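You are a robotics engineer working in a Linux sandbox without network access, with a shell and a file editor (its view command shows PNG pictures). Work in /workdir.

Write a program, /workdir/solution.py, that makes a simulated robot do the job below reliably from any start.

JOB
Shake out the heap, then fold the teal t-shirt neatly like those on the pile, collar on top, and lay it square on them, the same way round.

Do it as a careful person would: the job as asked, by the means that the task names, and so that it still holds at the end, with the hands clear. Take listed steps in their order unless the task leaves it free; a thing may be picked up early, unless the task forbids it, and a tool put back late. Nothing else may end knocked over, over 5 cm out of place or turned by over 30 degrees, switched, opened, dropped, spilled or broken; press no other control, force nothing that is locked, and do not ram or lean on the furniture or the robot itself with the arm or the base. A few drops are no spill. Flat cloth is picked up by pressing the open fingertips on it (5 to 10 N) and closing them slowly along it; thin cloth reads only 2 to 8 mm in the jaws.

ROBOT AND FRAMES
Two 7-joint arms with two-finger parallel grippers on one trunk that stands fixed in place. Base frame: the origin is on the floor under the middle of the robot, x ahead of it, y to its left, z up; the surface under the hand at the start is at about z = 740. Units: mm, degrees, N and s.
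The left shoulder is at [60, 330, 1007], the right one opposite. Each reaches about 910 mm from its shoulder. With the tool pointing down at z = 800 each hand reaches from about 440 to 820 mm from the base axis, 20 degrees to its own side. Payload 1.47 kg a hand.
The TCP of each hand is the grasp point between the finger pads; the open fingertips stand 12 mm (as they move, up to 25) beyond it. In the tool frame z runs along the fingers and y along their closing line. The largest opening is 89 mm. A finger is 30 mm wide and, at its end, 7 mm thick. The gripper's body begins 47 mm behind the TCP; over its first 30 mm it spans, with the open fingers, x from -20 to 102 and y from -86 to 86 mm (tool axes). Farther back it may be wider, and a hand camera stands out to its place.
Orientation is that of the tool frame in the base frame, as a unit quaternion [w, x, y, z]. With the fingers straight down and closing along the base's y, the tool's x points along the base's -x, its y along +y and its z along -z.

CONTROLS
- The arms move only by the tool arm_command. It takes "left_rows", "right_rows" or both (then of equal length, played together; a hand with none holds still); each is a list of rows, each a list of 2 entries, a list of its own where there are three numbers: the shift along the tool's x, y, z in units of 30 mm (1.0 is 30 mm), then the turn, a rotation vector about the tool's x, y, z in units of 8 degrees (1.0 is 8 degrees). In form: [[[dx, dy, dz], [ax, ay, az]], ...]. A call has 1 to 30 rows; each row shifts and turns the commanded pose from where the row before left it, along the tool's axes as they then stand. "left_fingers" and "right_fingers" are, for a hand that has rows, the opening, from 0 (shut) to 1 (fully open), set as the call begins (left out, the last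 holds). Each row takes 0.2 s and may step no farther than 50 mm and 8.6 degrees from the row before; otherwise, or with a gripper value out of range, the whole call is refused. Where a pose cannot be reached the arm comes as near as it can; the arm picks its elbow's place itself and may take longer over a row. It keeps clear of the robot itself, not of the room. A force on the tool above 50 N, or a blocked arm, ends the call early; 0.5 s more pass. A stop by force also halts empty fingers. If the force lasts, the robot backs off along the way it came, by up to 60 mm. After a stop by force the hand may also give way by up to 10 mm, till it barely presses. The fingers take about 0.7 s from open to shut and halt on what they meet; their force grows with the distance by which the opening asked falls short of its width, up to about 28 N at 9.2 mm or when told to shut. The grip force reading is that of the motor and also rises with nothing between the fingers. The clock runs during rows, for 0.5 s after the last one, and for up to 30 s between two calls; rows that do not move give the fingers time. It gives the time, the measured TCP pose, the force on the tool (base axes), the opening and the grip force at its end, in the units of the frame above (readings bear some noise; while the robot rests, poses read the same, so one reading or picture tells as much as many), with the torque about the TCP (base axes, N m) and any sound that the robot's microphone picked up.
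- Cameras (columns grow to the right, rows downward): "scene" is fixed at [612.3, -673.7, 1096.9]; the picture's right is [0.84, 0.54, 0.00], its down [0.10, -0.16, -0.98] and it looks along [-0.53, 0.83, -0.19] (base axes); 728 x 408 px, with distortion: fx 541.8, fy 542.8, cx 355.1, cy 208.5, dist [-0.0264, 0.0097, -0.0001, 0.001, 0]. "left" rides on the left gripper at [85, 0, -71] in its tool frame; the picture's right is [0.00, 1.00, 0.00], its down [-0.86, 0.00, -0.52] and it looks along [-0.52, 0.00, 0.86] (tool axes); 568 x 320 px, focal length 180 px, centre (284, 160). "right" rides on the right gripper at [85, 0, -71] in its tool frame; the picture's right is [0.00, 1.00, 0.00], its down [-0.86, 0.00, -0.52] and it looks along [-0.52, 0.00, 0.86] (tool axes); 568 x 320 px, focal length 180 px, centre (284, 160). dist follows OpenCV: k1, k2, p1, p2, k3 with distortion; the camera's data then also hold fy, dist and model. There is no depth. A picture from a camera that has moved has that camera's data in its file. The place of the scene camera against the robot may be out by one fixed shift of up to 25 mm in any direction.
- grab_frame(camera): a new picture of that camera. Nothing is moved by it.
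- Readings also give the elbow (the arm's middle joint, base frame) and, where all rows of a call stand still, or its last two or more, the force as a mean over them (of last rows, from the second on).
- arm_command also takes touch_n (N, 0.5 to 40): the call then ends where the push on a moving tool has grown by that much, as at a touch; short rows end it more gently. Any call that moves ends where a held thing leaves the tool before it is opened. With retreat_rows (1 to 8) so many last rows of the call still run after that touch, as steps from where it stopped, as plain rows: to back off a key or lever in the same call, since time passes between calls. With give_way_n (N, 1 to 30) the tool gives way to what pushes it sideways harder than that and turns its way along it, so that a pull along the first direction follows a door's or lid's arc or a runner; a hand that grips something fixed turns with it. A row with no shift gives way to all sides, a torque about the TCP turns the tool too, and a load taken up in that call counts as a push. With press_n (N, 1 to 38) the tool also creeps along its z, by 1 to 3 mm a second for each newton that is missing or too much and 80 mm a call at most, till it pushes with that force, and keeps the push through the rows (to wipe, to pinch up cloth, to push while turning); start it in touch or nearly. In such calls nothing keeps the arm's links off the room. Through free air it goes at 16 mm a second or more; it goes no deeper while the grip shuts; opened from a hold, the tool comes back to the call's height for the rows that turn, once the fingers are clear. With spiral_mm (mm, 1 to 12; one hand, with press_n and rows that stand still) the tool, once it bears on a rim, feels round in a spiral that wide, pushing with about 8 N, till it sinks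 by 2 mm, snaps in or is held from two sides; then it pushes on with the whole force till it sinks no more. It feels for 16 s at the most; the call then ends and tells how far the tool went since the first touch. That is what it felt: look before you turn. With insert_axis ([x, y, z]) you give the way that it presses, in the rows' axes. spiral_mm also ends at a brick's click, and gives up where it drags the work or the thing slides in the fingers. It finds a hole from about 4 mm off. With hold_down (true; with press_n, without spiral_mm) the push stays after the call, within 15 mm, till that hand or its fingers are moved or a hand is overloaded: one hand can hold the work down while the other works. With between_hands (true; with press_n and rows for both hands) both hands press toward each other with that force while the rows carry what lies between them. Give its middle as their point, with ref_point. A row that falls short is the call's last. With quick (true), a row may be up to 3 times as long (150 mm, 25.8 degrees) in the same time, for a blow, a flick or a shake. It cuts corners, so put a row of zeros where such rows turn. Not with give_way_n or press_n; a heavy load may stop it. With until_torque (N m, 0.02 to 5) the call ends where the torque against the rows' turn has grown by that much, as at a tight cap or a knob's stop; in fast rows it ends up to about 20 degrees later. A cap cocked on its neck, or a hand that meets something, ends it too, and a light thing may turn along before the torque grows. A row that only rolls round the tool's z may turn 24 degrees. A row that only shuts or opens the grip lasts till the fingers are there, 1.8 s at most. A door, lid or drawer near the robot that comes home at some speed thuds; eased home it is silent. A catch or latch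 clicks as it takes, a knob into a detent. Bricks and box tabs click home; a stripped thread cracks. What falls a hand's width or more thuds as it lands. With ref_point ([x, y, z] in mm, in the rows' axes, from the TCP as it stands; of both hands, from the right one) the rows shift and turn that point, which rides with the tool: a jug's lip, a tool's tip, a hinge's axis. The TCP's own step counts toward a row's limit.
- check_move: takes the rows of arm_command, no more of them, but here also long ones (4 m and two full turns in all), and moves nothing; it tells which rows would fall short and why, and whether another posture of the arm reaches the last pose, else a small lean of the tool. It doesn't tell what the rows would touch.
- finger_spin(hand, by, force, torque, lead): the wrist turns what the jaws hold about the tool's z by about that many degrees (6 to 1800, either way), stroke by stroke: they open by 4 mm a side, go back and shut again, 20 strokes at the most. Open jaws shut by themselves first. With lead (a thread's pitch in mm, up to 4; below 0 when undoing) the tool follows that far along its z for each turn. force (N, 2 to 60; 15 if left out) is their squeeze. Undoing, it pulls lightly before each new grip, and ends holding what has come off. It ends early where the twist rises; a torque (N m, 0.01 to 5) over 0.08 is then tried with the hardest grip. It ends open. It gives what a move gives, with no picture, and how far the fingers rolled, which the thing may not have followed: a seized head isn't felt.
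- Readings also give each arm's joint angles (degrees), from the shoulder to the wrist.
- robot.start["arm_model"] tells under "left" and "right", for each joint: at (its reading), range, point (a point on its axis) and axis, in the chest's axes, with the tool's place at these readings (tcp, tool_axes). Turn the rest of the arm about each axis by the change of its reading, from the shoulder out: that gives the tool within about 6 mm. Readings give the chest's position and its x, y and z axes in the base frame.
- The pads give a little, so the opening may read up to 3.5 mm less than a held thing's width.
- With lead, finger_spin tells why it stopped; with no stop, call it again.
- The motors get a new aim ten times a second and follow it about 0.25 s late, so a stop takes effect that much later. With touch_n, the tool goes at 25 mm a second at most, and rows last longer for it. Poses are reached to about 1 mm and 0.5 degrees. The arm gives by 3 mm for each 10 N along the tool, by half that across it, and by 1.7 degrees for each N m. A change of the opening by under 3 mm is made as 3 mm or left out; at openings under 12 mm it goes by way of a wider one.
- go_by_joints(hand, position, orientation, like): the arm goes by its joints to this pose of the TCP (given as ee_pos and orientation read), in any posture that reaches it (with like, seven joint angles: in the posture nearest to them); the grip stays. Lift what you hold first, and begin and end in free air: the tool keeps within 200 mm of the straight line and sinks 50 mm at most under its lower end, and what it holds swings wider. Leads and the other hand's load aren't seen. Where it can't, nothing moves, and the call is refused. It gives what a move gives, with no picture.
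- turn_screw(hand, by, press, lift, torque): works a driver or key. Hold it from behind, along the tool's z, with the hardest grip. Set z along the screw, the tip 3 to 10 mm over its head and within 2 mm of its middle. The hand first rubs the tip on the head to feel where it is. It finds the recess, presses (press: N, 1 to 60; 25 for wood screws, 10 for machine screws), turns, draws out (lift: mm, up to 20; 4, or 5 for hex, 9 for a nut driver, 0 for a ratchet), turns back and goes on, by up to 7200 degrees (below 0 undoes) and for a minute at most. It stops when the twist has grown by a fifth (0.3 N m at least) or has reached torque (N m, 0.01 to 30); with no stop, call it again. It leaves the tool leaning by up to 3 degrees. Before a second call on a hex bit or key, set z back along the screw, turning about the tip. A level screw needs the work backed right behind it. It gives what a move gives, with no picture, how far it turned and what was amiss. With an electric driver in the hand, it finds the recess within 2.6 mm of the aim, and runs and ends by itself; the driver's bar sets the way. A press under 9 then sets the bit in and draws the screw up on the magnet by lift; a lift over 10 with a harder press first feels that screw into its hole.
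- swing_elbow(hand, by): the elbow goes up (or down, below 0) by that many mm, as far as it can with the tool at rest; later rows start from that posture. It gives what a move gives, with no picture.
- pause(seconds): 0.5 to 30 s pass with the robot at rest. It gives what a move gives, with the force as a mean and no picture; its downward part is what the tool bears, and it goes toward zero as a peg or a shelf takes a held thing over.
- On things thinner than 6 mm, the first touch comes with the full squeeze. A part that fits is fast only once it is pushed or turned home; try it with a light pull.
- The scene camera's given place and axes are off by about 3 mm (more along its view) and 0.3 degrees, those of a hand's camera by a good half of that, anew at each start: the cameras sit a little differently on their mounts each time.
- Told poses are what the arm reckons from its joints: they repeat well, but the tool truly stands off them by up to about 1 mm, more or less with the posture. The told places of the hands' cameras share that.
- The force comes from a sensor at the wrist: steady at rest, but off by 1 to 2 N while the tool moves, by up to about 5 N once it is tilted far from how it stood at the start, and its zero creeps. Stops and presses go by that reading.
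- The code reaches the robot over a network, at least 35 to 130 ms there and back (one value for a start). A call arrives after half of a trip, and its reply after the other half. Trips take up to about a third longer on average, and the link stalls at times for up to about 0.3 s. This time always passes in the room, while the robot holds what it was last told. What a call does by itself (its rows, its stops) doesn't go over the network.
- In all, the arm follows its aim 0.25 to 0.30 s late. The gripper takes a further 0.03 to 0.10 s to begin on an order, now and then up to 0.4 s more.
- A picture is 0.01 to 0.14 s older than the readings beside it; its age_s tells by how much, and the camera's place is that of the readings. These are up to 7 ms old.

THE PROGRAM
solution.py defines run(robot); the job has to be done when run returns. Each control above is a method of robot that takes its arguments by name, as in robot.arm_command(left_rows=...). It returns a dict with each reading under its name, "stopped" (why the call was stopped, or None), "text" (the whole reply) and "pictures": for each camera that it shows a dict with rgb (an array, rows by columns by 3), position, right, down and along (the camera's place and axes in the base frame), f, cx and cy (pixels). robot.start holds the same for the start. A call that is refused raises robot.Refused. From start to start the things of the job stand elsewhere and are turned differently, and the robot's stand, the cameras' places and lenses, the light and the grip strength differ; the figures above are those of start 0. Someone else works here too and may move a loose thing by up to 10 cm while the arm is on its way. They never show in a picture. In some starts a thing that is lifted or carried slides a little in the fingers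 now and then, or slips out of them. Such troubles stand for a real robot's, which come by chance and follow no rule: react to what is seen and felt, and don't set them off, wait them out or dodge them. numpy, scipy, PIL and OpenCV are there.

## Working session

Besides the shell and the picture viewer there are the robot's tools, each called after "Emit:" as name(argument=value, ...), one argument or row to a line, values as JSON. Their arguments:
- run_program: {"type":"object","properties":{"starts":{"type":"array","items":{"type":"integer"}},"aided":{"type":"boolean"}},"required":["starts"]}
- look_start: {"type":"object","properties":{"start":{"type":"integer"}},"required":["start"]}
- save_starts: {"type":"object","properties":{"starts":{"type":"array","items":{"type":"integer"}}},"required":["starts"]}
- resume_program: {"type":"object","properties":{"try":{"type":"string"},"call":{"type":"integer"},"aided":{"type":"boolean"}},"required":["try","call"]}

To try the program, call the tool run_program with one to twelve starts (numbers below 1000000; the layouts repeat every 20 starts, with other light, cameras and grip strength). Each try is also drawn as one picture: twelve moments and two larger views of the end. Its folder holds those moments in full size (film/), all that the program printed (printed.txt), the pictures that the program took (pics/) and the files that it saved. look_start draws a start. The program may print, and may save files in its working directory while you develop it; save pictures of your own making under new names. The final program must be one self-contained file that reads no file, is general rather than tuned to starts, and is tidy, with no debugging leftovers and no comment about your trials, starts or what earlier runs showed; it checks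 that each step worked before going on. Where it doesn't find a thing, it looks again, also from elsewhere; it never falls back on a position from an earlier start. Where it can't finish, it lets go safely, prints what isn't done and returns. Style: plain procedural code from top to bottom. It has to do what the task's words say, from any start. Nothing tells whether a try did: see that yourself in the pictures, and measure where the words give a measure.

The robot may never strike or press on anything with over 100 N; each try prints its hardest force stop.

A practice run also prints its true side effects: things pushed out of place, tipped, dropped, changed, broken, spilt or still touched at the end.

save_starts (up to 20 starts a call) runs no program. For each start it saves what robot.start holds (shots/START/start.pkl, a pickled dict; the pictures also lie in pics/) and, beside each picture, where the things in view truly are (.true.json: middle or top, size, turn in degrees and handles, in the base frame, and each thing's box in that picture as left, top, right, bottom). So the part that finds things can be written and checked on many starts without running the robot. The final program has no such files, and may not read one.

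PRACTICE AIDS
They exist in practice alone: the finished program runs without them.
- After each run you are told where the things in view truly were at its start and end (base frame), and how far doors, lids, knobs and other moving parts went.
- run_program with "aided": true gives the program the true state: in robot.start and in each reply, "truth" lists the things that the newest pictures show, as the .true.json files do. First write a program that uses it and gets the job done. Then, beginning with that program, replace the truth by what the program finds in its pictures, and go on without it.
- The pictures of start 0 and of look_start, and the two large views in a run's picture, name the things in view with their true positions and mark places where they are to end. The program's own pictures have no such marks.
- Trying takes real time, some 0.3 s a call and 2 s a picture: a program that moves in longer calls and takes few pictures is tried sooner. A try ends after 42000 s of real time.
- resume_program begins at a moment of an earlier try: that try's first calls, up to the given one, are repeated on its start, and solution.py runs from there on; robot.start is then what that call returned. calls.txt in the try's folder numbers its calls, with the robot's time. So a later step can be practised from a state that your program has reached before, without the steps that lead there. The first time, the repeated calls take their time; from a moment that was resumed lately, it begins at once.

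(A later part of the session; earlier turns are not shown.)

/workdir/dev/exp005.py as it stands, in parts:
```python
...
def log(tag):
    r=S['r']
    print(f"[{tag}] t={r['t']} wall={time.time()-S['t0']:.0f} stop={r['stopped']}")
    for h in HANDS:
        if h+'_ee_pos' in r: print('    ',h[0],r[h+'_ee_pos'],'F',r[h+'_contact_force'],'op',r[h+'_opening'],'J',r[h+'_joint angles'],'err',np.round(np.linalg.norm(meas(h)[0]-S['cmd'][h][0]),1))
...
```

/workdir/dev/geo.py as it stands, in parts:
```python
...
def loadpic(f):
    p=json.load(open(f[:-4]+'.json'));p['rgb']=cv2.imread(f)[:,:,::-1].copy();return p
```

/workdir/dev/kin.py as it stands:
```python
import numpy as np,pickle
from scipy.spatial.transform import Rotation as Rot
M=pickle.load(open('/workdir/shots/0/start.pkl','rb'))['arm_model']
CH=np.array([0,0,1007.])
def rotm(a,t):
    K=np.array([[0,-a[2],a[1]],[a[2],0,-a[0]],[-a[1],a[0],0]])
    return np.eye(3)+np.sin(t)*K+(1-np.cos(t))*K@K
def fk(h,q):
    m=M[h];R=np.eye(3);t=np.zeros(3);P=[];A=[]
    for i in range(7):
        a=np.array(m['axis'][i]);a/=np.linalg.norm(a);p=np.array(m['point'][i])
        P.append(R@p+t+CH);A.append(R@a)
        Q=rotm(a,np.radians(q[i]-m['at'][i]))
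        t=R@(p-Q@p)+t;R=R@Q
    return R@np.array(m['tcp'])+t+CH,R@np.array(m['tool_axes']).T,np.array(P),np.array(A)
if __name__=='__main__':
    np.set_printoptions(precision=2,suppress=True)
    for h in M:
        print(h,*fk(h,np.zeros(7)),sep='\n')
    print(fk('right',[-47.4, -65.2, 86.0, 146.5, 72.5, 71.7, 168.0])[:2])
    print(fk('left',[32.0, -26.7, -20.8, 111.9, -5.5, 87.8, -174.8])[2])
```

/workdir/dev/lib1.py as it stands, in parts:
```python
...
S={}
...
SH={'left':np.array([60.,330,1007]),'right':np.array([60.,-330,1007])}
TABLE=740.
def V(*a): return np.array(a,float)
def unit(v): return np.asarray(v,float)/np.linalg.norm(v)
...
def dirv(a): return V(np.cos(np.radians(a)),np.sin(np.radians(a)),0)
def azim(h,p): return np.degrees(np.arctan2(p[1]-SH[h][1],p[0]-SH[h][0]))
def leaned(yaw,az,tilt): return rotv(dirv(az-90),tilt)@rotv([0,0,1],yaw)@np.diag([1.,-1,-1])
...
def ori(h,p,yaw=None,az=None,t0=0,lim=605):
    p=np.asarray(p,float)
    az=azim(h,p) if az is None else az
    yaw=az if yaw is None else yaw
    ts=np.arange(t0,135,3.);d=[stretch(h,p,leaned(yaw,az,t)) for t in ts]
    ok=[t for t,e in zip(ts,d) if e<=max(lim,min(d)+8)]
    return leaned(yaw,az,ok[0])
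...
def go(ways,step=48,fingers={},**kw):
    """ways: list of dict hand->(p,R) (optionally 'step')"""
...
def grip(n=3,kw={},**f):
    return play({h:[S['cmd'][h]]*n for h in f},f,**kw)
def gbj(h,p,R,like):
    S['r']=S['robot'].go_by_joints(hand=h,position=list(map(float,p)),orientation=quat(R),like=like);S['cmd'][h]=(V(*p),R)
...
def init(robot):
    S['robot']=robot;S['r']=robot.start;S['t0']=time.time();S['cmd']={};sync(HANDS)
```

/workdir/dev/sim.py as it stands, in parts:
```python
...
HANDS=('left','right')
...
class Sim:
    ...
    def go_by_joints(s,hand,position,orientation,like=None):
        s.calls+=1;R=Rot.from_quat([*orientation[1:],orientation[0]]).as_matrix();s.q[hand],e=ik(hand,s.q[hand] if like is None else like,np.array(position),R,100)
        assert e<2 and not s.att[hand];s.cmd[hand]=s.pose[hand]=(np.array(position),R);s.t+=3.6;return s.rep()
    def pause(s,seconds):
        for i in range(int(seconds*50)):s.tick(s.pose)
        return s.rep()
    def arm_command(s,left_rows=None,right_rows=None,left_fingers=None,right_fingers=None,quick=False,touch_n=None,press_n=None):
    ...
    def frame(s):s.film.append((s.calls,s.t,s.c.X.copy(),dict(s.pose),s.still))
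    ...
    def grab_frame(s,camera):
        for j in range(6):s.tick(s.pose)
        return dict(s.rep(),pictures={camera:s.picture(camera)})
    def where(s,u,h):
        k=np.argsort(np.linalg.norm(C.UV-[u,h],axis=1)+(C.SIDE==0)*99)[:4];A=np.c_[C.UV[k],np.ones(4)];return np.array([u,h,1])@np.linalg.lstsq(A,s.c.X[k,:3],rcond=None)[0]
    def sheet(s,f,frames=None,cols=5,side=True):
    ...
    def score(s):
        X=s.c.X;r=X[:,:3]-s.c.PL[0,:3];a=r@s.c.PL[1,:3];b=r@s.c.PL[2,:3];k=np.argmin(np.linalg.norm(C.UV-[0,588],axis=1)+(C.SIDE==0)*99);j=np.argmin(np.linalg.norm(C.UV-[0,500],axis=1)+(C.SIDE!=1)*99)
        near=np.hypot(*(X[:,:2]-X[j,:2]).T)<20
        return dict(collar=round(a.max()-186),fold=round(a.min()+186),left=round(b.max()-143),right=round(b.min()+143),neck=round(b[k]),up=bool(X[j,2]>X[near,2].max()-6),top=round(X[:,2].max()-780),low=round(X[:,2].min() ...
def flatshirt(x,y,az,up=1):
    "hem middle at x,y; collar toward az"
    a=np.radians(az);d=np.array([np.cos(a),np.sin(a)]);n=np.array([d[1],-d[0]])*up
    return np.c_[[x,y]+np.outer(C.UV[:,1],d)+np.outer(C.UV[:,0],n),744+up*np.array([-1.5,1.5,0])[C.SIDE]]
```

View /workdir/v/a.png

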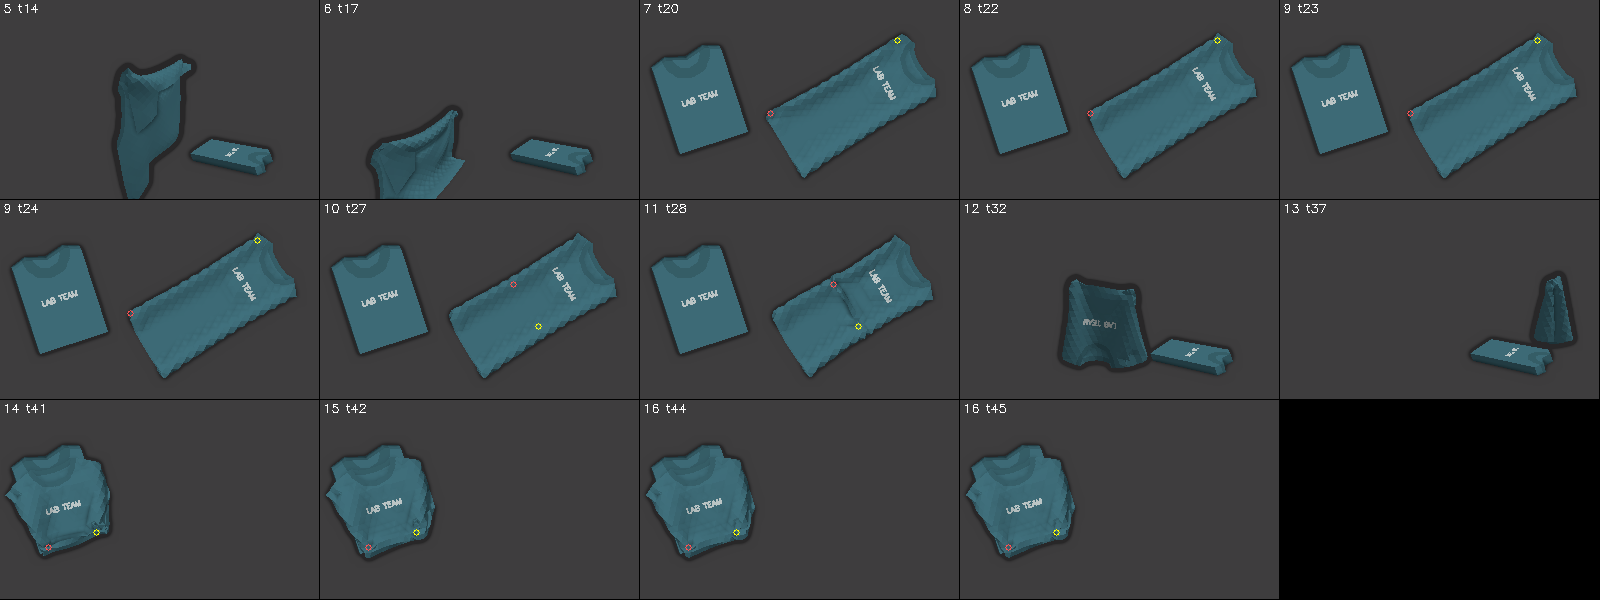

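```bash
cd /workdir/dev; cat > lib2.py <<'E'
exec(open('/workdir/dev/lib1.py').read())
TIP=24.6
UP=V(0,0,1)
def wrist(h,p,R):
    b=p-247*R[:,2];n=np.cross(R[:,2],np.cross(UP,dirv(azim(h,b))));return b-76*unit(n)
def pose(h,tip,yaw=None,az=None,lim=615,t0=0):
    tip=np.asarray(tip,float);az=azim(h,tip) if az is None else az;yaw=az if yaw is None else yaw
    best=None
    near=np.hypot(*(tip-SH[h])[:2])
    for t in np.arange(t0-np.clip((270-near)*.3,0,30),130,2.):
        R=leaned(yaw,az,t);p=tip-TIP*R[:,2];d=np.linalg.norm(wrist(h,p,R)-SH[h])
        if d<=lim:return p,R
        if best is None or d<best[0]-1:best=(d,p,R)
    return best[1:]
def tipof(h):
    p,R=S['cmd'][h];return p+TIP*R[:,2]
def pinch(tg,op=.45,z0=TABLE):
    w=[{},{},{}]
    for h,(q,yaw) in tg.items():
        q=V(q[0],q[1],z0+1);p,R=pose(h,q,yaw,lim=632)
        if R[2,2]>-.999:
            a=azim(h,q);az=a+np.clip((yaw-a+90)%180-90,-35,35);p,R=pose(h,q,az+180*round((yaw-az)/180),az,lim=632);p=p+UP*15*np.sqrt(1-R[2,2]**2)
        for x,z in zip(w,(90,20,0)):x[h]=(p+V(0,0,z),R)
    go([dict(w[0],step=100),dict(w[1],step=45),dict(w[2],step=12)],fingers={h:op for h in tg});grip(1,**{h:0 for h in tg})
def pair(c,az,span,yaws,**k):
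    "left hand lies toward az from the middle c"
    return {h:pose(h,c+g*dirv(az)*span/2,az+y,**k) for h,g,y in zip(HANDS,(1,-1),yaws)}
def free(up=100):
    grip(1,left=.3,right=.3);go([{h:(S['cmd'][h][0]+V(0,0,up),None) for h in HANDS}])
E
cat > tC.py <<'E'
from sim import *
exec(open('lib2.py').read())
B=float(sys.argv[1]);U=float(sys.argv[3]);k=int(sys.argv[4])
r=Sim(k,flat=flatshirt(450,-660,90),B=B);init(r)
gbj('left',V(520,130,1150),ori('left',V(520,130,1150)),[24,0,0,90,0,75,0]);gbj('right',V(480,-450,1200),ori('right',V(480,-450,1200)),[0,0,0,90,0,75,0])
H=665-(U-80)*.338-25
a,b=r.where(-U,H),r.where(U,H);print(a,b)
pinch({'left':(a,0),'right':(b,0)})
Y=(0,0);L=2*U;c=(a+b)/2
go([pair(c+V(0,-80,200),180,L,(-180,-180)),pair(c+V(0,-200,450),135,L,(-180,-180)),pair(V(600,-300,740+H+30),90,L,(-180,-180)),{'n':4}],step=70)
go([pair(V(600,-300,740+H),90,L,(-180,-180)),pair(V(300,-300,740+H-290),90,L,(-180,-180))],step=40)
go([pair(V(400,-300,740+H-350),90,L,(-180,-180)),pair(V(310+H-300,-300,770),90,L,(-180,-180))],step=40)
free();r.pause(1);r.frame()
print([r.where(u,h).round() for u,h in((-143,5),(143,5),(0,300),(80,660))])
a,b=r.where(-143,560),r.where(-143,325)
pinch({'left':(a,0),'right':(b,0)});L=np.linalg.norm(a-b);c=(a+b)/2
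pc=r.c.PL[0,:3]+[0,0,780];d=r.c.PL[1,:3];n=r.c.PL[2,:3];paz=np.degrees(np.arctan2(d[1],d[0]));o=pc+d*(186-665+(560+325)/2)
go([pair(c+V(0,-80,200),0,L,Y),pair(c+V(0,0,560),paz,L,Y),pair(o+n*110+UP*530,paz,L,Y),{'n':4}],step=60)
go([pair(o+n*100+UP*490,paz,L,Y),pair(o-n*160+UP*280,paz,L,Y)],step=40)
go([pair(o-n*100+UP*210,paz,L,Y),pair(o+n*130+UP*35,paz,L,Y)],step=40)
free();r.pause(1);r.frame()
print(r.score());r.sheet(f'/workdir/v/{sys.argv[2]}.png',r.film[2:])
E
(python tC.py 1e-5 a 200 0 > /tmp/a.txt 2>&1 &  time python tC.py 1e-5 b 160 9; wait; cat /tmp/a.txt); python -c "
import cv2,numpy as np;cv2.imwrite('../v/a.png',np.vstack([cv2.imread('../v/a.png'),cv2.imread('../v/b.png')]))"
```

```text
[290.         -47.04       745.23899068] [610.         -47.04       745.23899068]
   pinch left layers [2, 2, 2, 2] uv [-160.  613.]
   pinch right layers [2, 2, 2, 2] uv [160. 613.]
[array([ 572., -165.,  742.]), array([ 583., -433.,  742.]), array([ 328., -306.,  760.]), array([ 680., -381.,  742.])]
   pinch left layers [6, 4, 4, 3] uv [[-270, 570], [-270, 600], [-180, 570], [-150, 0], [-150, 540], [-150, 570], [-120, 0], [-120, 30], [-120, 540], [-120, 570]]
   pinch right layers [4, 4, 4, 4] uv [[-180, 210], [-180, 240], [-180, 300], [-180, 330], [-150, 240], [-150, 330], [-120, 210], [-120, 240], [-120, 330]]
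   !! call 12 {'arm-arm': -21} {'left': [14.0, -2.0, -16.0, 62.0, -1.0, 100.0, -14.0], 'right': [44.0, 28.0, 43.0, 60.0, -32.0, 38.0, 98.0]}
   !! call 13 {'arm-arm': -37} {'left': [29.0, -0.0, 1.0, 98.0, 0.0, 82.0, 19.0], 'right': [22.0, 7.0, 50.0, 92.0, -6.0, 84.0, 83.0]}
   !! call 14 {'arm-arm': -45} {'left': [10.0, 11.0, -16.0, 126.0, 5.0, 43.0, -20.0], 'right': [53.0, 61.0, 34.0, 61.0, -40.0, 43.0, 101.0]}
{'collar': -6, 'fold': -1, 'left': 64, 'right': 15, 'neck': 38, 'up': True, 'top': 53, 'low': -38}
[250.         -60.56       745.13434657] [650.         -60.56       745.13434657]
   pinch left layers [2, 2, 2, 2] uv [-200.  600.]
   pinch right layers [2, 2, 2, 2] uv [200. 600.]
[array([ 562., -157.,  742.]), array([ 579., -433.,  742.]), array([ 328., -308.,  761.]), array([ 680., -384.,  742.])]
   pinch left layers [3, 2, 3, 2] uv [[-150, 0], [-150, 540], [-150, 570], [-120, 0], [-120, 540], [-120, 570]]
   pinch right layers [4, 4, 4, 4] uv [[-150, 210], [-150, 240], [-150, 330], [-120, 210], [-120, 240], [-120, 300], [-120, 330]]
   !! call 16 {'arm-arm': -13} {'left': [15.0, 5.0, -23.0, 116.0, 2.0, 59.0, 9.0], 'right': [55.0, 51.0, 28.0, 51.0, -22.0, 78.0, 59.0]}
{'collar': -6, 'fold': -2, 'left': 56, 'right': 4, 'neck': 32, 'up': True, 'top': 45, 'low': -38}
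real	0m19.789s
user	0m37.707s
sys	0m0.388s
```

View /workdir/v/a.png

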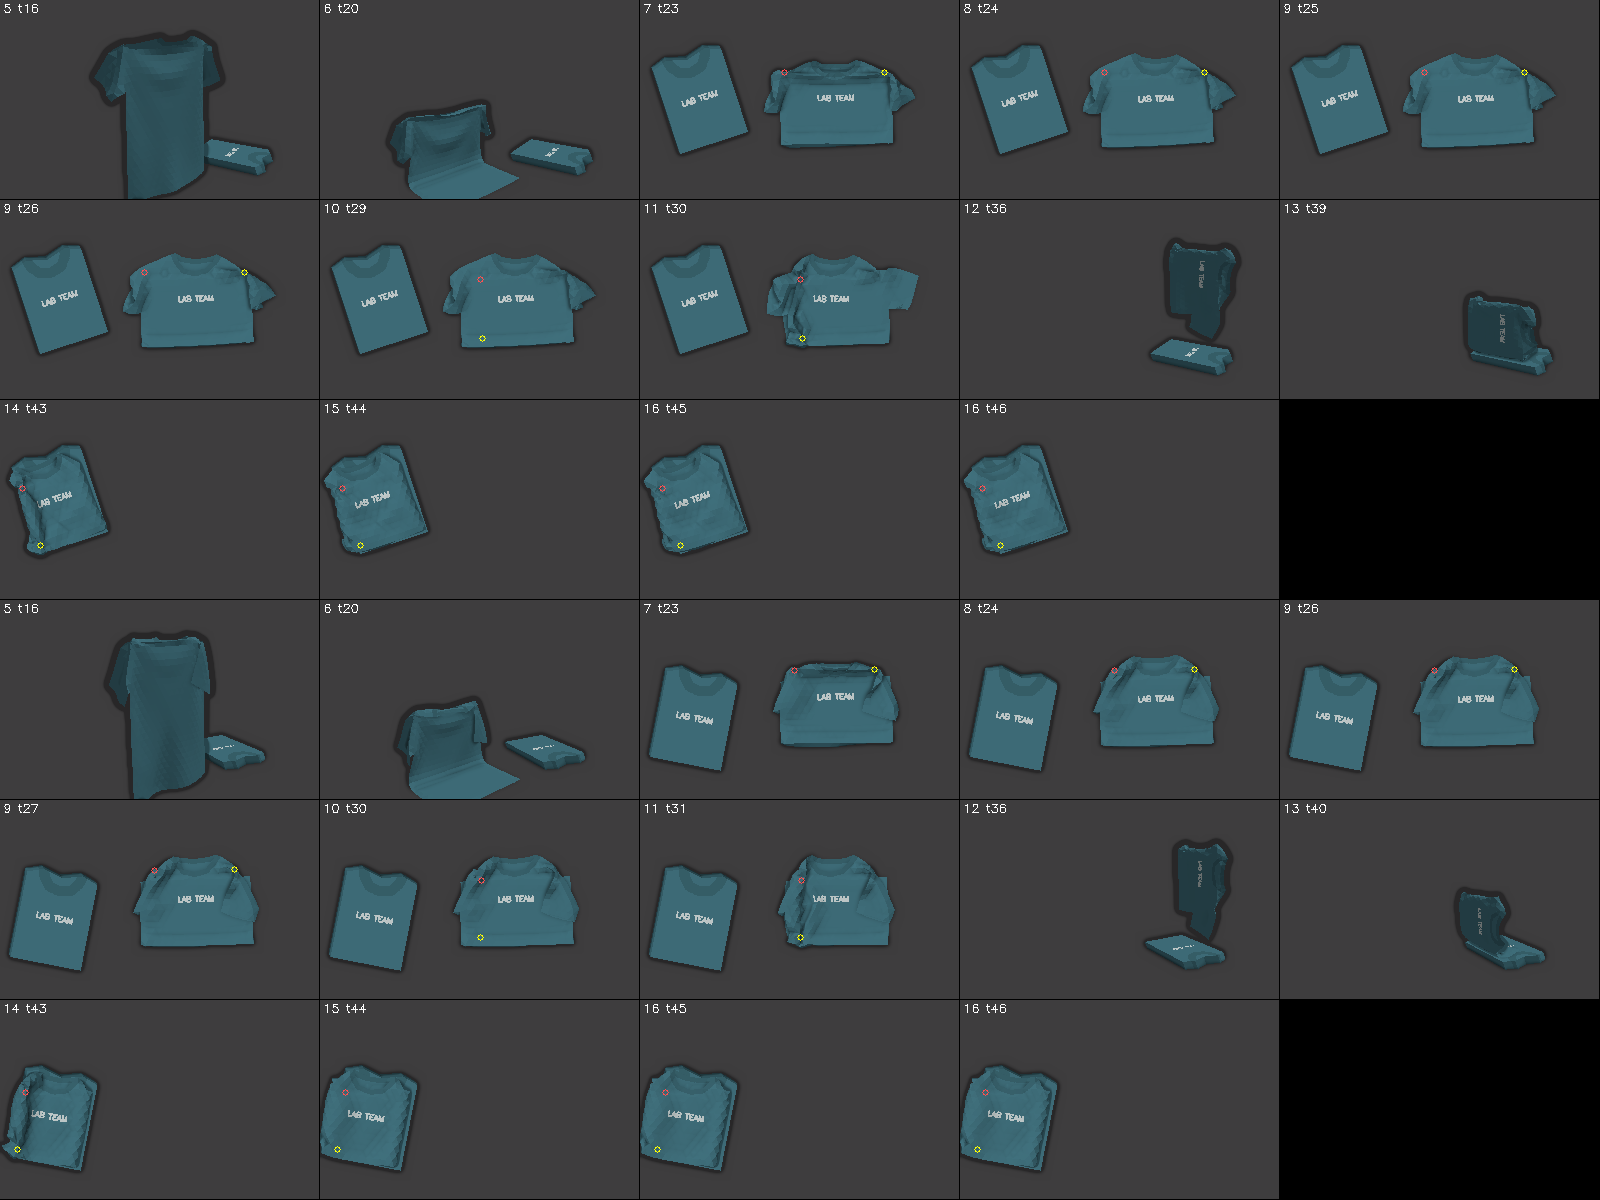

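```bash
cd /workdir; python - <<'E'
import cv2,numpy as np
fs=['runs/005_start0/pics/040_right.png','runs/005_start0/pics/033_left.png','runs/005_start4/pics/038_left.png','runs/005_start7/pics/053_right.png','runs/005_start0/pics/025_left.png','shots/5/pics/000_left.png']
ims=[]
for f in fs:
    im=cv2.imread(f)
    if im is None: im=np.zeros((320,568,3),np.uint8)
    for y in range(160,320,20): cv2.line(im,(0,y),(12,y),(0,255,255));cv2.putText(im,str(y),(14,y+4),0,.3,(0,255,255))
    for x in range(84,500,50): cv2.line(im,(x,310),(x,320),(0,0,255));cv2.putText(im,str(x-284),(x-8,308),0,.3,(0,0,255))
    ims.append(im)
cv2.imwrite('v/a.png',np.vstack([np.hstack(ims[:3]),np.hstack(ims[3:])]))
E
```

```text
(no output)
```

View /workdir/v/a.png

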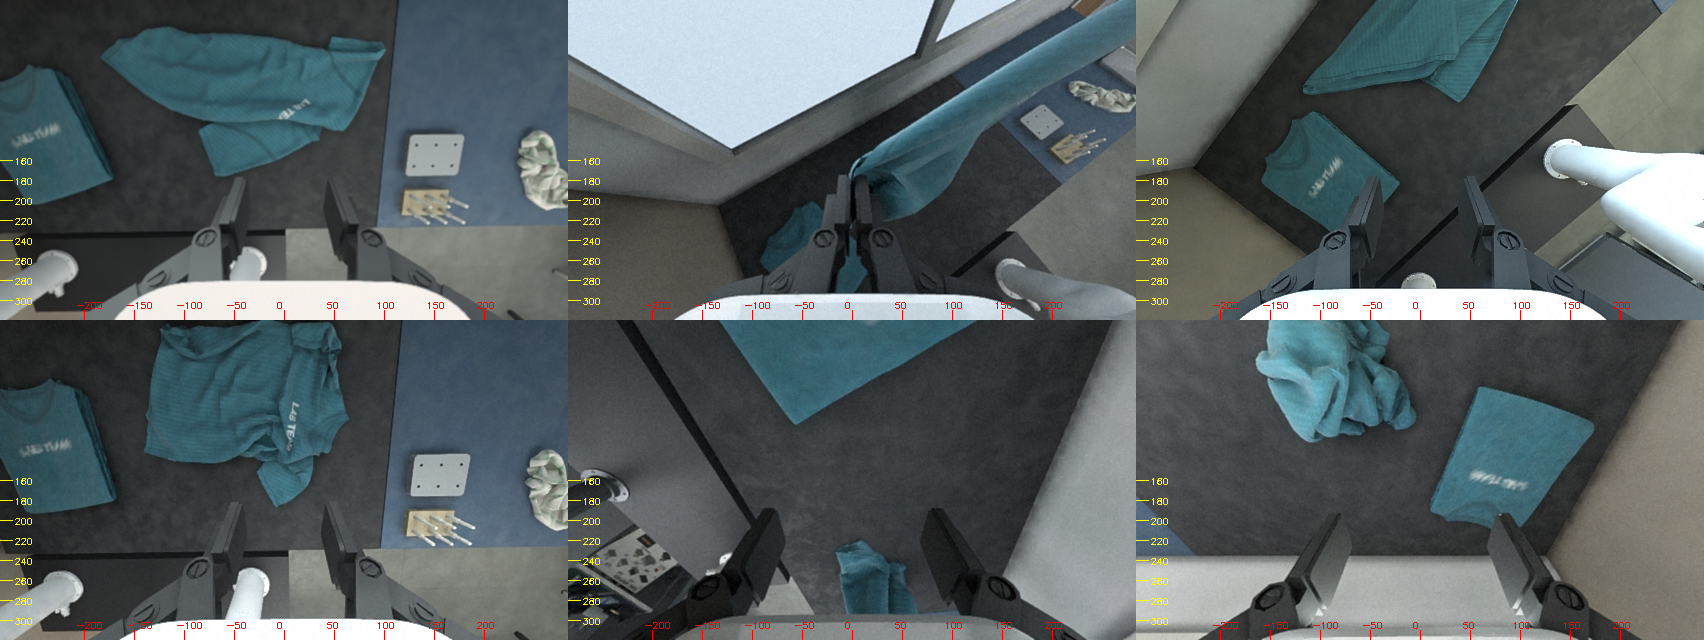

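```bash
cd /workdir
cat > dev/p1.py <<'E'
import cv2
import numpy as np
from scipy.spatial.transform import Rotation

HANDS = ("left", "right")
SHOULDER = {"left": np.array([60.0, 330.0, 1007.0]), "right": np.array([60.0, -330.0, 1007.0])}
UP = np.array([0.0, 0.0, 1.0])
TABLE = 740.0
TIP = 24.6                  # the fingertips stand this far beyond the TCP
WRIST_BACK, WRIST_IN = 271.6, 76.0   # the wrist's place from the fingertips
CELL = 3.0                  # the top view has cells of this size, from this corner on
MAP_X, MAP_Y = 141.0, -870.0
MAP_SHAPE = (250, 460)

state = {}


# ---------------------------------------------------------------- geometry

def heading(angle):
    return np.array([np.cos(np.radians(angle)), np.sin(np.radians(angle)), 0.0])


def bearing(v):
    return float(np.degrees(np.arctan2(v[1], v[0])))


def wrap(angle):
    return (angle + 180.0) % 360.0 - 180.0


def spot(x, y, height=0.0):
    return np.array([x, y, TABLE + height])


def tool_axes(yaw, lean):
    """Fingers down with the camera toward yaw, then tipped toward lean by its length in degrees."""
    tipped = Rotation.from_rotvec(np.radians([lean[1], -lean[0], 0.0]))
    return (tipped * Rotation.from_euler("z", yaw, degrees=True)).as_matrix() * [1, -1, -1]


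def least_tilt(hand, tip, stretch=615.0):
    """The smallest outward tilt with which the arm reaches this place; inward close to the shoulder."""
    offset = tip - SHOULDER[hand]
    radius = np.hypot(offset[0], offset[1])
    tilts = np.arange(-np.clip((275.0 - radius) * 0.3, 0.0, 30.0), 125.0, 0.5)
    sin, cos = np.sin(np.radians(tilts)), np.cos(np.radians(tilts))
    wrist = np.hypot(radius - WRIST_BACK * sin - WRIST_IN * cos, offset[2] + WRIST_BACK * cos - WRIST_IN * sin)
    return float(tilts[np.argmax(wrist <= max(stretch, wrist.min() + 6.0))])


def aim(hand, tip, yaw=None, tilt=None):
    """A target for the fingertips, as (place, yaw, lean)."""
    outward = bearing(tip - SHOULDER[hand])
    needed = least_tilt(hand, tip)
    tilt = needed if tilt is None else max(tilt, needed)
    return tip, outward if yaw is None else yaw, heading(outward) * tilt


# ------------------------------------------------------------------ motion

def remember(reply):
    for key, value in reply.items():
        if key.startswith(HANDS):
            state[key] = value
    state["t"] = reply.get("t")
    return reply


def measured(hand):
    w, x, y, z = state[hand + "_orientation"]
    return np.array(state[hand + "_ee_pos"], float), Rotation.from_quat([x, y, z, w]).as_matrix()


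def stance(hand):
    """Where the hand is, as (place of the fingertips, yaw, lean)."""
    tcp, axes = measured(hand)
    lean = heading(bearing(axes[:, 2])) * np.degrees(np.arccos(np.clip(-axes[2, 2], -1.0, 1.0)))
    level = tool_axes(0.0, lean).T @ axes
    return tcp + TIP * axes[:, 2], -bearing(level[:, 0]), lean


def leg_poses(hand, start, end, count):
    """TCP poses from start to end; the wrist never rolls through the back of its range."""
    out = [bearing(target[0] - SHOULDER[hand]) for target in (start, end)]
    roll = wrap(end[1] - out[1]) + out[1] - wrap(start[1] - out[0]) - out[0]
    poses = []
    for t in np.arange(1, count + 1) / count:
        tip = start[0] + (end[0] - start[0]) * t
        lean = start[2] + (end[2] - start[2]) * t
        outward = heading(bearing(tip - SHOULDER[hand]))
        needed = least_tilt(hand, tip, 636.0)
        if t < 1 and needed > 0:
            lean = lean + outward * max(0.0, needed - lean @ outward)
        axes = tool_axes(start[1] + roll * t, lean)
        poses.append((tip - TIP * axes[:, 2], axes))
    return poses


def rows_through(start, poses):
    rows = []
    for (place, axes), (next_place, next_axes) in zip([start] + poses, poses):
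        shift = axes.T @ (next_place - place) / 30.0
        turn = np.degrees(Rotation.from_matrix(axes.T @ next_axes).as_rotvec()) / 8.0
        rows.append([shift.tolist(), turn.tolist()])
    return rows


def move(robot, legs, fingers=None, touch=None):
    """Play legs of (targets by hand, mm a row); a leg without targets rests that many rows.

    Returns why the arms stopped early, or None."""
    hands = [h for h in HANDS if h in (fingers or {}) or any(h in targets for targets, _ in legs)]
    quick = any(pace > 48 for _, pace in legs)
    here = {h: stance(h) for h in hands}
    pose = {h: measured(h) for h in hands}
    rows = {h: [] for h in hands}
    for targets, pace in legs:
        ends = {h: targets.get(h, here[h]) for h in hands}
        count = 1 if targets else pace
        while True:
            poses = {h: leg_poses(h, here[h], ends[h], count) for h in hands}
            part = {h: rows_through(pose[h], poses[h]) for h in hands}
            shift, turn = np.linalg.norm([part[h] for h in hands], axis=3).max(axis=(0, 1))
            excess = max(shift * 30.0 / pace, turn * 8.0 / (np.clip(pace / 5.0, 12.0, 24.0) if quick else 8.4))
            if excess <= 1.0:
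                break
            count = max(count + 1, int(count * min(excess, 4.0)))
        for h in hands:
            rows[h] += part[h]
            here[h], pose[h] = ends[h], poses[h][-1]
    for first in range(0, len(rows[hands[0]]), 30):
        call = {h + "_rows": rows[h][first:first + 30] for h in hands}
        call.update({h + "_fingers": opening for h, opening in (fingers or {}).items()})
        if quick:
            call["quick"] = True
        if touch:
            call["touch_n"] = touch
        reply = remember(robot.arm_command(**call))
        trace(reply)
        if reply["stopped"]:
            return reply["stopped"]
    return None


def shifted(hands, shift):
    """Targets that keep the hands as they stand, moved by shift."""
    targets = {}
    for hand in hands:
        tip, yaw, lean = stance(hand)
        targets[hand] = (tip + shift, yaw, lean)
    return targets


def pair(middle, toward_left, span, yaws):
    """Targets for both hands, span apart about middle, the left one toward that bearing."""
    half = heading(toward_left) * span / 2.0
    return {"left": aim("left", middle + half, yaws[0]), "right": aim("right", middle - half, yaws[1])}


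def holding(hands):
    return all(state[hand + "_opening"] > 0.8 for hand in hands)


def pinch_target(hand, place, yaw):
    """Both fingertips on the surface; far out, the hand tips about its closing line only."""
    tilt = least_tilt(hand, place, 630.0)
    if tilt == 0.0:
        return place, yaw, np.zeros(3)
    outward = bearing(place - SHOULDER[hand])
    skew = (yaw - outward + 90.0) % 180.0 - 90.0
    kept = np.clip(skew, -35.0, 35.0)
    tilt /= np.cos(np.radians(kept))
    return place + UP * 15.0 * np.sin(np.radians(abs(tilt))), yaw + kept - skew, heading(outward + kept) * tilt


def pinch(robot, grips, opening=0.45, feel=False):
    """Press the open fingertips on the cloth at {hand: (place, yaw)} and shut them."""
    ends = {hand: pinch_target(hand, place, yaw) for hand, (place, yaw) in grips.items()}
    above, near = ({h: (tip + UP * rise, yaw, lean) for h, (tip, yaw, lean) in ends.items()}
                   for rise in (130.0, 45.0 if feel else 22.0))
    if move(robot, [(above, 110), (near, 60)], {hand: opening for hand in grips}):
        return False
    move(robot, [(ends, 12)], touch=5.0 if feel else None)
    move(robot, [({}, 1)], {hand: 0.0 for hand in grips})
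    return holding(grips)


def release(robot, hands):
    move(robot, [({}, 1)], {hand: 0.3 for hand in hands})


def tauten(robot, most):
    """Part the hands slowly until the cloth between them pulls, and give the span to work with."""
    left, right = stance("left"), stance("right")
    span = np.linalg.norm(left[0] - right[0])
    half = (left[0] - right[0]) / span * (most - span) / 2.0
    move(robot, [({"left": (left[0] + half,) + left[1:], "right": (right[0] - half,) + right[1:]}, 10)], touch=3.0)
    return np.linalg.norm(stance("left")[0] - stance("right")[0]) - 18.0


# -------------------------------------------------------------- perception

def hidden_by_gripper(shape, opening):
    mask = np.zeros(shape, np.uint8)
    wedge = np.array([(0.77 * opening - 8, 168), (0.77 * opening + 22, 168), (opening + 55, 222),
                      (opening + 135, 272), (230, 320), (0, 320), (0, 272), (opening - 12, 272),
                      (0.9 * opening - 12, 235)])
    for side in (1, -1):
        cv2.fillPoly(mask, [(wedge * [side, 1] + [shape[1] / 2, 0]).astype(np.int32)], 1)
    return mask


def map_points():
    return np.stack(np.meshgrid(MAP_X + CELL * np.arange(MAP_SHAPE[0]), MAP_Y + CELL * np.arange(MAP_SHAPE[1]),
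                                indexing="ij"), axis=-1)


def flatten(picture, opening, height):
    """A picture laid on the level plane at that height: its colours, and where it shows that plane."""
    rays = np.dstack([map_points(), np.full(MAP_SHAPE, TABLE + height)]) - picture["position"]
    depth = np.maximum(rays @ picture["along"], 1.0)
    u = (picture["cx"] + picture["f"] * (rays @ picture["right"]) / depth).astype(np.float32)
    v = (picture["cy"] + picture["f"] * (rays @ picture["down"]) / depth).astype(np.float32)
    rgb = cv2.GaussianBlur(np.asarray(picture["rgb"], np.float32), (0, 0), 0.7)
    clear = 1 - hidden_by_gripper(rgb.shape[:2], opening)
    clear[[0, -1]] = clear[:, [0, -1]] = 0
    return cv2.remap(rgb, u, v, cv2.INTER_LINEAR), cv2.remap(clear, u, v, cv2.INTER_NEAREST) > 0


def top_view(shots, height=5.0):
    """Maps of the teal cloth (1 cloth, -1 bare, 0 unseen) and of the white print on it."""
    cloth, bare, white = (np.zeros(MAP_SHAPE, bool) for _ in range(3))
    for picture, opening in shots:
        rgb, seen = flatten(picture, opening, height)
        red, green, blue = np.log(rgb + 4.0).transpose(2, 0, 1)
        teal = ((2 * green - red - blue > 0.2) & (green - red > 0.23)).astype(np.uint8)
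        teal = cv2.morphologyEx(teal, cv2.MORPH_OPEN, np.ones((3, 3), np.uint8))
        outlines, _ = cv2.findContours(teal, cv2.RETR_EXTERNAL, cv2.CHAIN_APPROX_SIMPLE)
        solid = cv2.drawContours(np.zeros_like(teal), [c for c in outlines if cv2.contourArea(c) > 60], -1, 1, -1) > 0
        if solid.any():
            inner = cv2.erode(solid.astype(np.uint8), np.ones((5, 5), np.uint8)) > 0
            white |= inner & seen & (red > np.median(red[solid]) + 0.55) & (green - red < 0.3)
        cloth |= solid
        bare |= seen & ~solid
    return np.where(bare, -1.0, cloth).astype(np.float32), white


def shoot(robot, hands):
    return [(robot.grab_frame(camera=hand)["pictures"][hand], state[hand + "_opening"]) for hand in hands]


def at_pose(pose, along, left, height=0.0):
    """The point so far along and to the left of a pose (x, y, bearing)."""
    return spot(pose[0], pose[1], height) + heading(pose[2]) * along + heading(pose[2] + 90.0) * left


def outline(*chains):
    """Points every 12 mm along chains of (along, left) that run anticlockwise, with outward normals."""
    points, normals = [], []
    for chain in chains:
        for a, b in zip(np.array(chain[:-1], float), np.array(chain[1:], float)):
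            length = np.linalg.norm(b - a)
            count = max(1, round(length / 12.0))
            points += [a + (b - a) * (i + 0.5) / count for i in range(count)]
            normals += [np.array([b[1] - a[1], a[0] - b[0]]) / length] * count
    return np.array(points), np.array(normals)


def fit_outline(view, shape, guess, reach, swing):
    """The pose near guess at which the shape lies on the cloth's edge, and how much of it does."""
    points, normals = shape
    best, match = np.array(guess, float), 0.0
    for blur, shifts, turns in ((12.0, np.arange(-reach, reach + 1, 10.0), np.arange(-swing, swing + 1, 3.0)),
                                (5.0, np.arange(-12.0, 13.0, 2.0), np.arange(-3.0, 3.1, 0.75))):
        soft = cv2.GaussianBlur(view, (0, 0), blur / CELL)
        offsets = np.stack(np.meshgrid(shifts, shifts), axis=-1).reshape(-1, 1, 2) + best[:2]
        found = []
        for turn in best[2] + turns:
            axes = np.array([heading(turn)[:2], heading(turn + 90.0)[:2]])
            sides = []
            for side in (-1.5, 1.5):
                cells = (((points + side * blur * normals) @ axes + offsets - [MAP_X, MAP_Y]) / CELL).astype(np.float32)
                sides.append(cv2.remap(soft, cells[..., 1], cells[..., 0], cv2.INTER_LINEAR))
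            scores = (sides[0] - sides[1]).mean(axis=1) / 1.73
            found.append((scores.max(), *offsets[scores.argmax(), 0], turn))
        match, best = max(found)[0], np.array(max(found)[1:])
    return best, float(match)


def blobs(mask):
    """The points of each connected patch, largest first."""
    count, labels = cv2.connectedComponents(mask.astype(np.uint8))
    points = map_points()
    return sorted((points[labels == i] for i in range(1, count)), key=len, reverse=True)


def in_frame(points, pose):
    return (points - pose[:2]) @ np.array([heading(pose[2])[:2], heading(pose[2] + 90.0)[:2]]).T
E
cat > dev/p2.py <<'E'

PILE_HEIGHT = 40.0
PILE_LENGTH, PILE_WIDTH = 372.0, 286.0
PILE_SHAPE = outline([(163, 143), (-186, 143), (-186, -143), (163, -143), (186, -80)], [(186, 80), (163, 143)])


def find_pile(shots):
    """The pose of the pile's top shirt, heading toward its collar, or None."""
    view, _ = top_view(shots, PILE_HEIGHT)
    best = (None, 0.55)
    for patch in blobs(view > 0)[:2]:
        if len(patch) * CELL ** 2 < 0.6 * PILE_LENGTH * PILE_WIDTH:
            continue
        (x, y), (a, b), angle = cv2.minAreaRect(patch.astype(np.float32))
        for turn in (0.0, 180.0):
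            pose, match = fit_outline(view, PILE_SHAPE, (x, y, angle + turn + (90.0 if b > a else 0.0)), 40.0, 9.0)
            if match > best[1]:
                best = (np.array([pose[0], pose[1], wrap(pose[2])]), match)
    return best[0]


def without_pile(view):
    local = np.abs(in_frame(map_points(), state["pile"]))
    return np.where((local[..., 0] < PILE_LENGTH / 2 + 45) & (local[..., 1] < PILE_WIDTH / 2 + 30), np.minimum(view, 0), view)


def lookout(hand):
    return aim(hand, spot(440, 170, 470), 0.0, 15.0) if hand == "left" else aim(hand, spot(460, -330, 485), 0.0, 17.0)


def survey(robot):
    """Raise both hands and map the loose shirt and its print."""
    low = [hand for hand in HANDS if stance(hand)[0][2] < TABLE + 200]
    legs = [(shifted(low, UP * 110.0), 60)] if low else []
    move(robot, legs + [({hand: lookout(hand) for hand in HANDS}, 120)], {"left": 1.0, "right": 1.0} if not low else None)
    shots = shoot(robot, HANDS)
    pile = find_pile(shots[:1])
    if pile is not None:
        state["pile"] = pile
    view, white = top_view(shots)
    view = without_pile(view)
    return view, white & (view > 0)


def end_of(patch, direction, inset=28.0):
    """A place just inside the end of the patch that lies farthest in that direction."""
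    depth = patch @ direction[:2]
    end = patch[depth > depth.max() - 6.0].mean(axis=0)
    inward = patch[np.linalg.norm(patch - end, axis=1) < 2.2 * inset].mean(axis=0) - end
    return spot(*(end + inward / max(np.linalg.norm(inward), 1e-6) * inset))


def loose_end(patch):
    """The part of the heap that sticks out most where the right hand can pinch it."""
    middle = patch.mean(axis=0)
    ends = []
    for angle in range(0, 360, 15):
        place = end_of(patch, heading(angle))
        radius = np.linalg.norm((place - SHOULDER["right"])[:2])
        if 215 < radius < 790:
            ends.append((np.linalg.norm(place[:2] - middle), place[0], place[1]))
    return spot(*max(ends)[1:]) if ends else spot(*middle)


def hang_and_shake(robot):
    top = aim("right", spot(490, -130, 900))
    dip = (top[0] - UP * 125.0,) + top[1:]
    legs = [(shifted(["right"], UP * 120.0), 60), ({"right": aim("right", spot(480, -250, 520))}, 100), ({"right": top}, 100)]
    for _ in range(2):
        legs += [({"right": dip}, 140), ({}, 1), ({"right": top}, 140), ({}, 1)]
    return not move(robot, legs + [({}, 3)]) and holding(["right"])


def shake_out(robot, view):
    """Hang the shirt by a loose end and trail it onto the table, so that its lowest corner lies free."""
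    if not pinch(robot, {"right": (loose_end(blobs(view > 0)[0]), None or 0.0)}, feel=True) or not hang_and_shake(robot):
        return False
    move(robot, [({"right": aim("right", spot(480, -420, 480))}, 70), ({"right": aim("right", spot(480, -720, 130))}, 70)])
    release(robot, ["right"])
    return True


def lay_toward_robot(robot, left_y, span, depth, yaws):
    """Trail the cloth that hangs between the hands onto the table, from the far side to the near one."""
    y = left_y - span / 2.0
    stopped = move(robot, [(pair(spot(795, y, depth + 15), 90.0, span, yaws), 70), ({}, 3),
                           (pair(spot(795, y, depth - 15), 90.0, span, yaws), 45),
                           (pair(spot(795 - depth + 90, y, 90), 90.0, span, yaws), 55),
                           (pair(spot(210, y, 25), 90.0, span, yaws), 45)])
    return not stopped and holding(HANDS)


def spread_diagonal(robot, corner):
    """Hang the shirt by a corner, take the lowest one with the left hand and lay it out between the two."""
    if not pinch(robot, {"right": (corner, 45.0)}) or not hang_and_shake(robot):
        return False
    move(robot, [({"right": aim("right", spot(480, -130, 820))}, 60),
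                 ({"right": aim("right", spot(480, -480, 590)), "left": aim("left", spot(440, 20, 330), -70.0)}, 60),
                 ({"left": (spot(440, -40, 330), -70.0, heading(-70.0) * 20.0)}, 60)])
    patches = blobs(without_pile(top_view(shoot(robot, ["left"]))[0]) > 0)
    if not patches or not pinch(robot, {"left": (end_of(patches[0], heading(90.0)), -30.0)}):
        return False
    yaws = (-30.0, 0.0)
    if move(robot, [(shifted(["left"], UP * 110.0), 60), (pair(spot(560, -370, 600), 90.0, 660.0, yaws), 90)]):
        return False
    span = tauten(robot, 830.0)
    note("span", span)
    if not holding(HANDS) or not lay_toward_robot(robot, 5.0, min(span, 790.0), 500.0, yaws):
        return False
    release(robot, HANDS)
    return True


def start_posture(robot):
    for hand, like in zip(HANDS, ([24, 0, 0, 90, 0, 75, 0], [0, 0, 0, 90, 0, 75, 0])):
        tip, yaw, lean = lookout(hand)
        axes = tool_axes(yaw, lean)
        x, y, z, w = Rotation.from_matrix(axes).as_quat().tolist()
        remember(robot.go_by_joints(hand=hand, position=(tip - TIP * axes[:, 2]).tolist(), orientation=[w, x, y, z], like=like))
def trace(r):pass
def note(*a):print(*a)
E
cat > dev/tD.py <<'E'
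from sim import *
exec(open('p1.py').read());exec(open('p2.py').read())
for k in map(int,sys.argv[1:]):
    r=Sim(k);remember(r.start);start_posture(r)
    view,white=survey(r);print(k,'pile',state['pile'],r.c.PL[0,:2],bearing(r.c.PL[1]))
    print(shake_out(r,view));view,white=survey(r)
    print(spread_diagonal(r,end_of(blobs(view>0)[0],heading(90))));view,white=survey(r)
    r.sheet(f'/workdir/v/d{k}.png');pickle.dump((r,dict(state),view,white),open(f'/tmp/d{k}.pkl','wb'))
E
cd dev; (python tD.py 0 2 4 > /tmp/a.txt 2>&1 &  time python tD.py 1 3 5; wait; cat /tmp/a.txt)
```

```text
1 pile [485.99996948 238.99996948   0.        ] [486. 238.] 0.0
   pinch right layers [2, 2, 2, 6] uv [[-300, 420], [-300, 450], [-270, 450], [-210, 30], [-180, 30], [-180, 60]]
True
   pinch right layers [2, 2, 2, 2] uv [304. 469.]
False
3 pile [486. 239.   0.] [489. 261.] 16.0
   pinch right layers [8, 8, 4, 4] uv [[-180, 360], [-180, 390], [-150, 300], [-150, 330], [-150, 360], [-150, 390], [-150, 420], [-120, 330], [-90, 330], [-60, 330], [-60, 390]]
True
   pinch right layers [2, 2, 2, 2] uv [204.  24.]
   pinch left layers [2, 2, 4, 4] uv [[-180, 600], [-180, 630], [-150, 480], [-150, 570], [-150, 600], [-120, 600], [-120, 630]]
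span 678.4016734334074
True
5 pile [533.66400146 242.48960876 -14.93141937] [535. 242.] -14.999999999999998
   pinch right layers [4, 3, 2, 4] uv [[-210, 330], [-180, 360], [-180, 390], [-180, 420], [-150, 360], [-150, 420], [-150, 450]]
True
   pinch right layers [1, 1, 2, 2] uv [178.  29.]
   pinch left layers [2, 2, 2, 2] uv [-337.  529.]
span 735.3020464949742
True
Traceback (most recent call last):
  File "/workdir/dev/tD.py", line 5, in <module>
    view,white=survey(r);print(k,'pile',state['pile'],r.c.PL[0,:2],bearing(r.c.PL[1]))
               ~~~~~~^^^
  File "<string>", line 41, in survey
  File "<string>", line 23, in without_pile
KeyError: 'pile'
real	1m36.249s
user	1m41.898s
sys	0m0.476s
```

```bash
cd /workdir/dev; cat > tP.py <<'E'
import sys,glob,json
from geo import loadpic
exec(open('p1.py').read());exec(open('p2.py').read())
ims=[]
for k in range(20):
    p=loadpic(f'../shots/{k}/pics/000_left.png');p={a:np.array(b) if isinstance(b,list) else b for a,b in p.items()}
    th=[o for c in('left','scene') for o in json.load(open(f'/workdir/shots/{k%20}/pics/000_{c}.true.json'))['things'] if 'folded' in o['name'] and o['centre'][2]>760][0]
    rgb,seen=flatten(p,89,40);view,white=top_view([(p,89)],40)
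    tp=np.array([*th['centre'][:2],th['yaw']+90]);pose,m=fit_outline(view,PILE_SHAPE,tp,40,9);p2,m2=fit_outline(view,PILE_SHAPE,tp+[0,0,180],40,9)
    w=in_frame(map_points()[white],tp);w=w[(np.abs(w)<140).all(1)]
    print(k,(pose-tp).round(1),round(m,2),round(m2,2),'print',len(w),len(w) and (np.percentile(w,[3,50,97],axis=0).T.round().tolist()))
    im=np.clip(rgb*1.5,0,255).astype(np.uint8);im[~seen]//=2;im[white]=(255,0,0)
    im=cv2.resize(im,None,fx=2,fy=2)
    for q in PILE_SHAPE[0]:
        P=at_pose(tp,*q);cv2.circle(im,(int((P[1]-MAP_Y)/1.5+.5),int((P[0]-MAP_X)/1.5+.5)),0,(255,255,0))
    ims.append(im[440:40:-1,919:580:-1])
cv2.imwrite('../v/a.png',np.vstack([np.hstack(ims[i:i+5]) for i in (0,5,10)])[:,:,::-1])
E
python tP.py
```

```text
0 [ 0.  -2.  -1.5] 0.57 0.48 print 267 [[-13.0, -3.0, 8.0], [-71.0, -15.0, 61.0]]
1 [ 22.  -12.    0.8] 0.38 0.41 print 243 [[-9.0, 0.0, 12.0], [-73.0, -19.0, 56.0]]
2 [ 4.  -2.  -2.2] 0.51 0.41 print 272 [[-13.0, -3.0, 8.0], [-75.0, -20.0, 57.0]]
3 [ 4.  -2.  -0.8] 0.6 0.51 print 265 [[-9.0, 1.0, 12.0], [-72.0, -17.0, 59.0]]
4 [-4.  -4.  -0.8] 0.58 0.45 print 102 [[-16.0, -8.0, 2.0], [-75.0, -55.0, 62.0]]
5 [ 2. -8.  0.] 0.63 0.54 print 260 [[-7.0, 2.0, 13.0], [-75.0, -22.0, 57.0]]
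6 [-30.  -10.    2.2] 0.43 0.45 print 265 [[-5.0, 4.0, 15.0], [-78.0, -24.0, 56.0]]
7 [ 2.   0.  -0.8] 0.59 0.48 print 256 [[-10.0, -1.0, 11.0], [-69.0, -17.0, 59.0]]
8 [ 6.   2.  -1.5] 0.5 0.48 print 280 [[-9.0, 0.0, 12.0], [-71.0, -12.0, 64.0]]
9 [ 8.  -8.  -0.8] 0.61 0.53 print 285 [[-5.0, 5.0, 16.0], [-76.0, -17.0, 61.0]]
10 [ 8.   0.  -1.5] 0.5 0.38 print 218 [[-9.0, -1.0, 11.0], [-75.0, -17.0, 56.0]]
11 [ 8.  -6.  -0.8] 0.55 0.46 print 253 [[-7.0, 2.0, 14.0], [-76.0, -21.0, 55.0]]
12 [ 4. -6.  0.] 0.62 0.53 print 274 [[-10.0, -1.0, 11.0], [-74.0, -17.0, 60.0]]
13 [-30.    0.    2.2] 0.4 0.47 print 261 [[-7.0, 3.0, 15.0], [-72.0, -13.0, 64.0]]
14 [ 4.  -4.  -1.5] 0.59 0.48 print 266 [[-7.0, 2.0, 14.0], [-75.0, -21.0, 60.0]]
15 [ 4.  -2.  -1.5] 0.54 0.44 print 262 [[-9.0, 1.0, 11.0], [-74.0, -19.0, 58.0]]
16 [  2. -14.   0.] 0.66 0.51 print 237 [[-12.0, -3.0, 8.0], [-79.0, -28.0, 47.0]]
17 [ 8.  -4.  -1.5] 0.53 0.5 print 257 [[-9.0, -0.0, 12.0], [-72.0, -16.0, 60.0]]
18 [-32.   -6.   -1.5] 0.4 0.45 print 256 [[-7.0, 2.0, 14.0], [-71.0, -12.0, 62.0]]
19 [ 2.  -2.  -1.5] 0.55 0.47 print 266 [[-12.0, -3.0, 9.0], [-75.0, -19.0, 59.0]]
```

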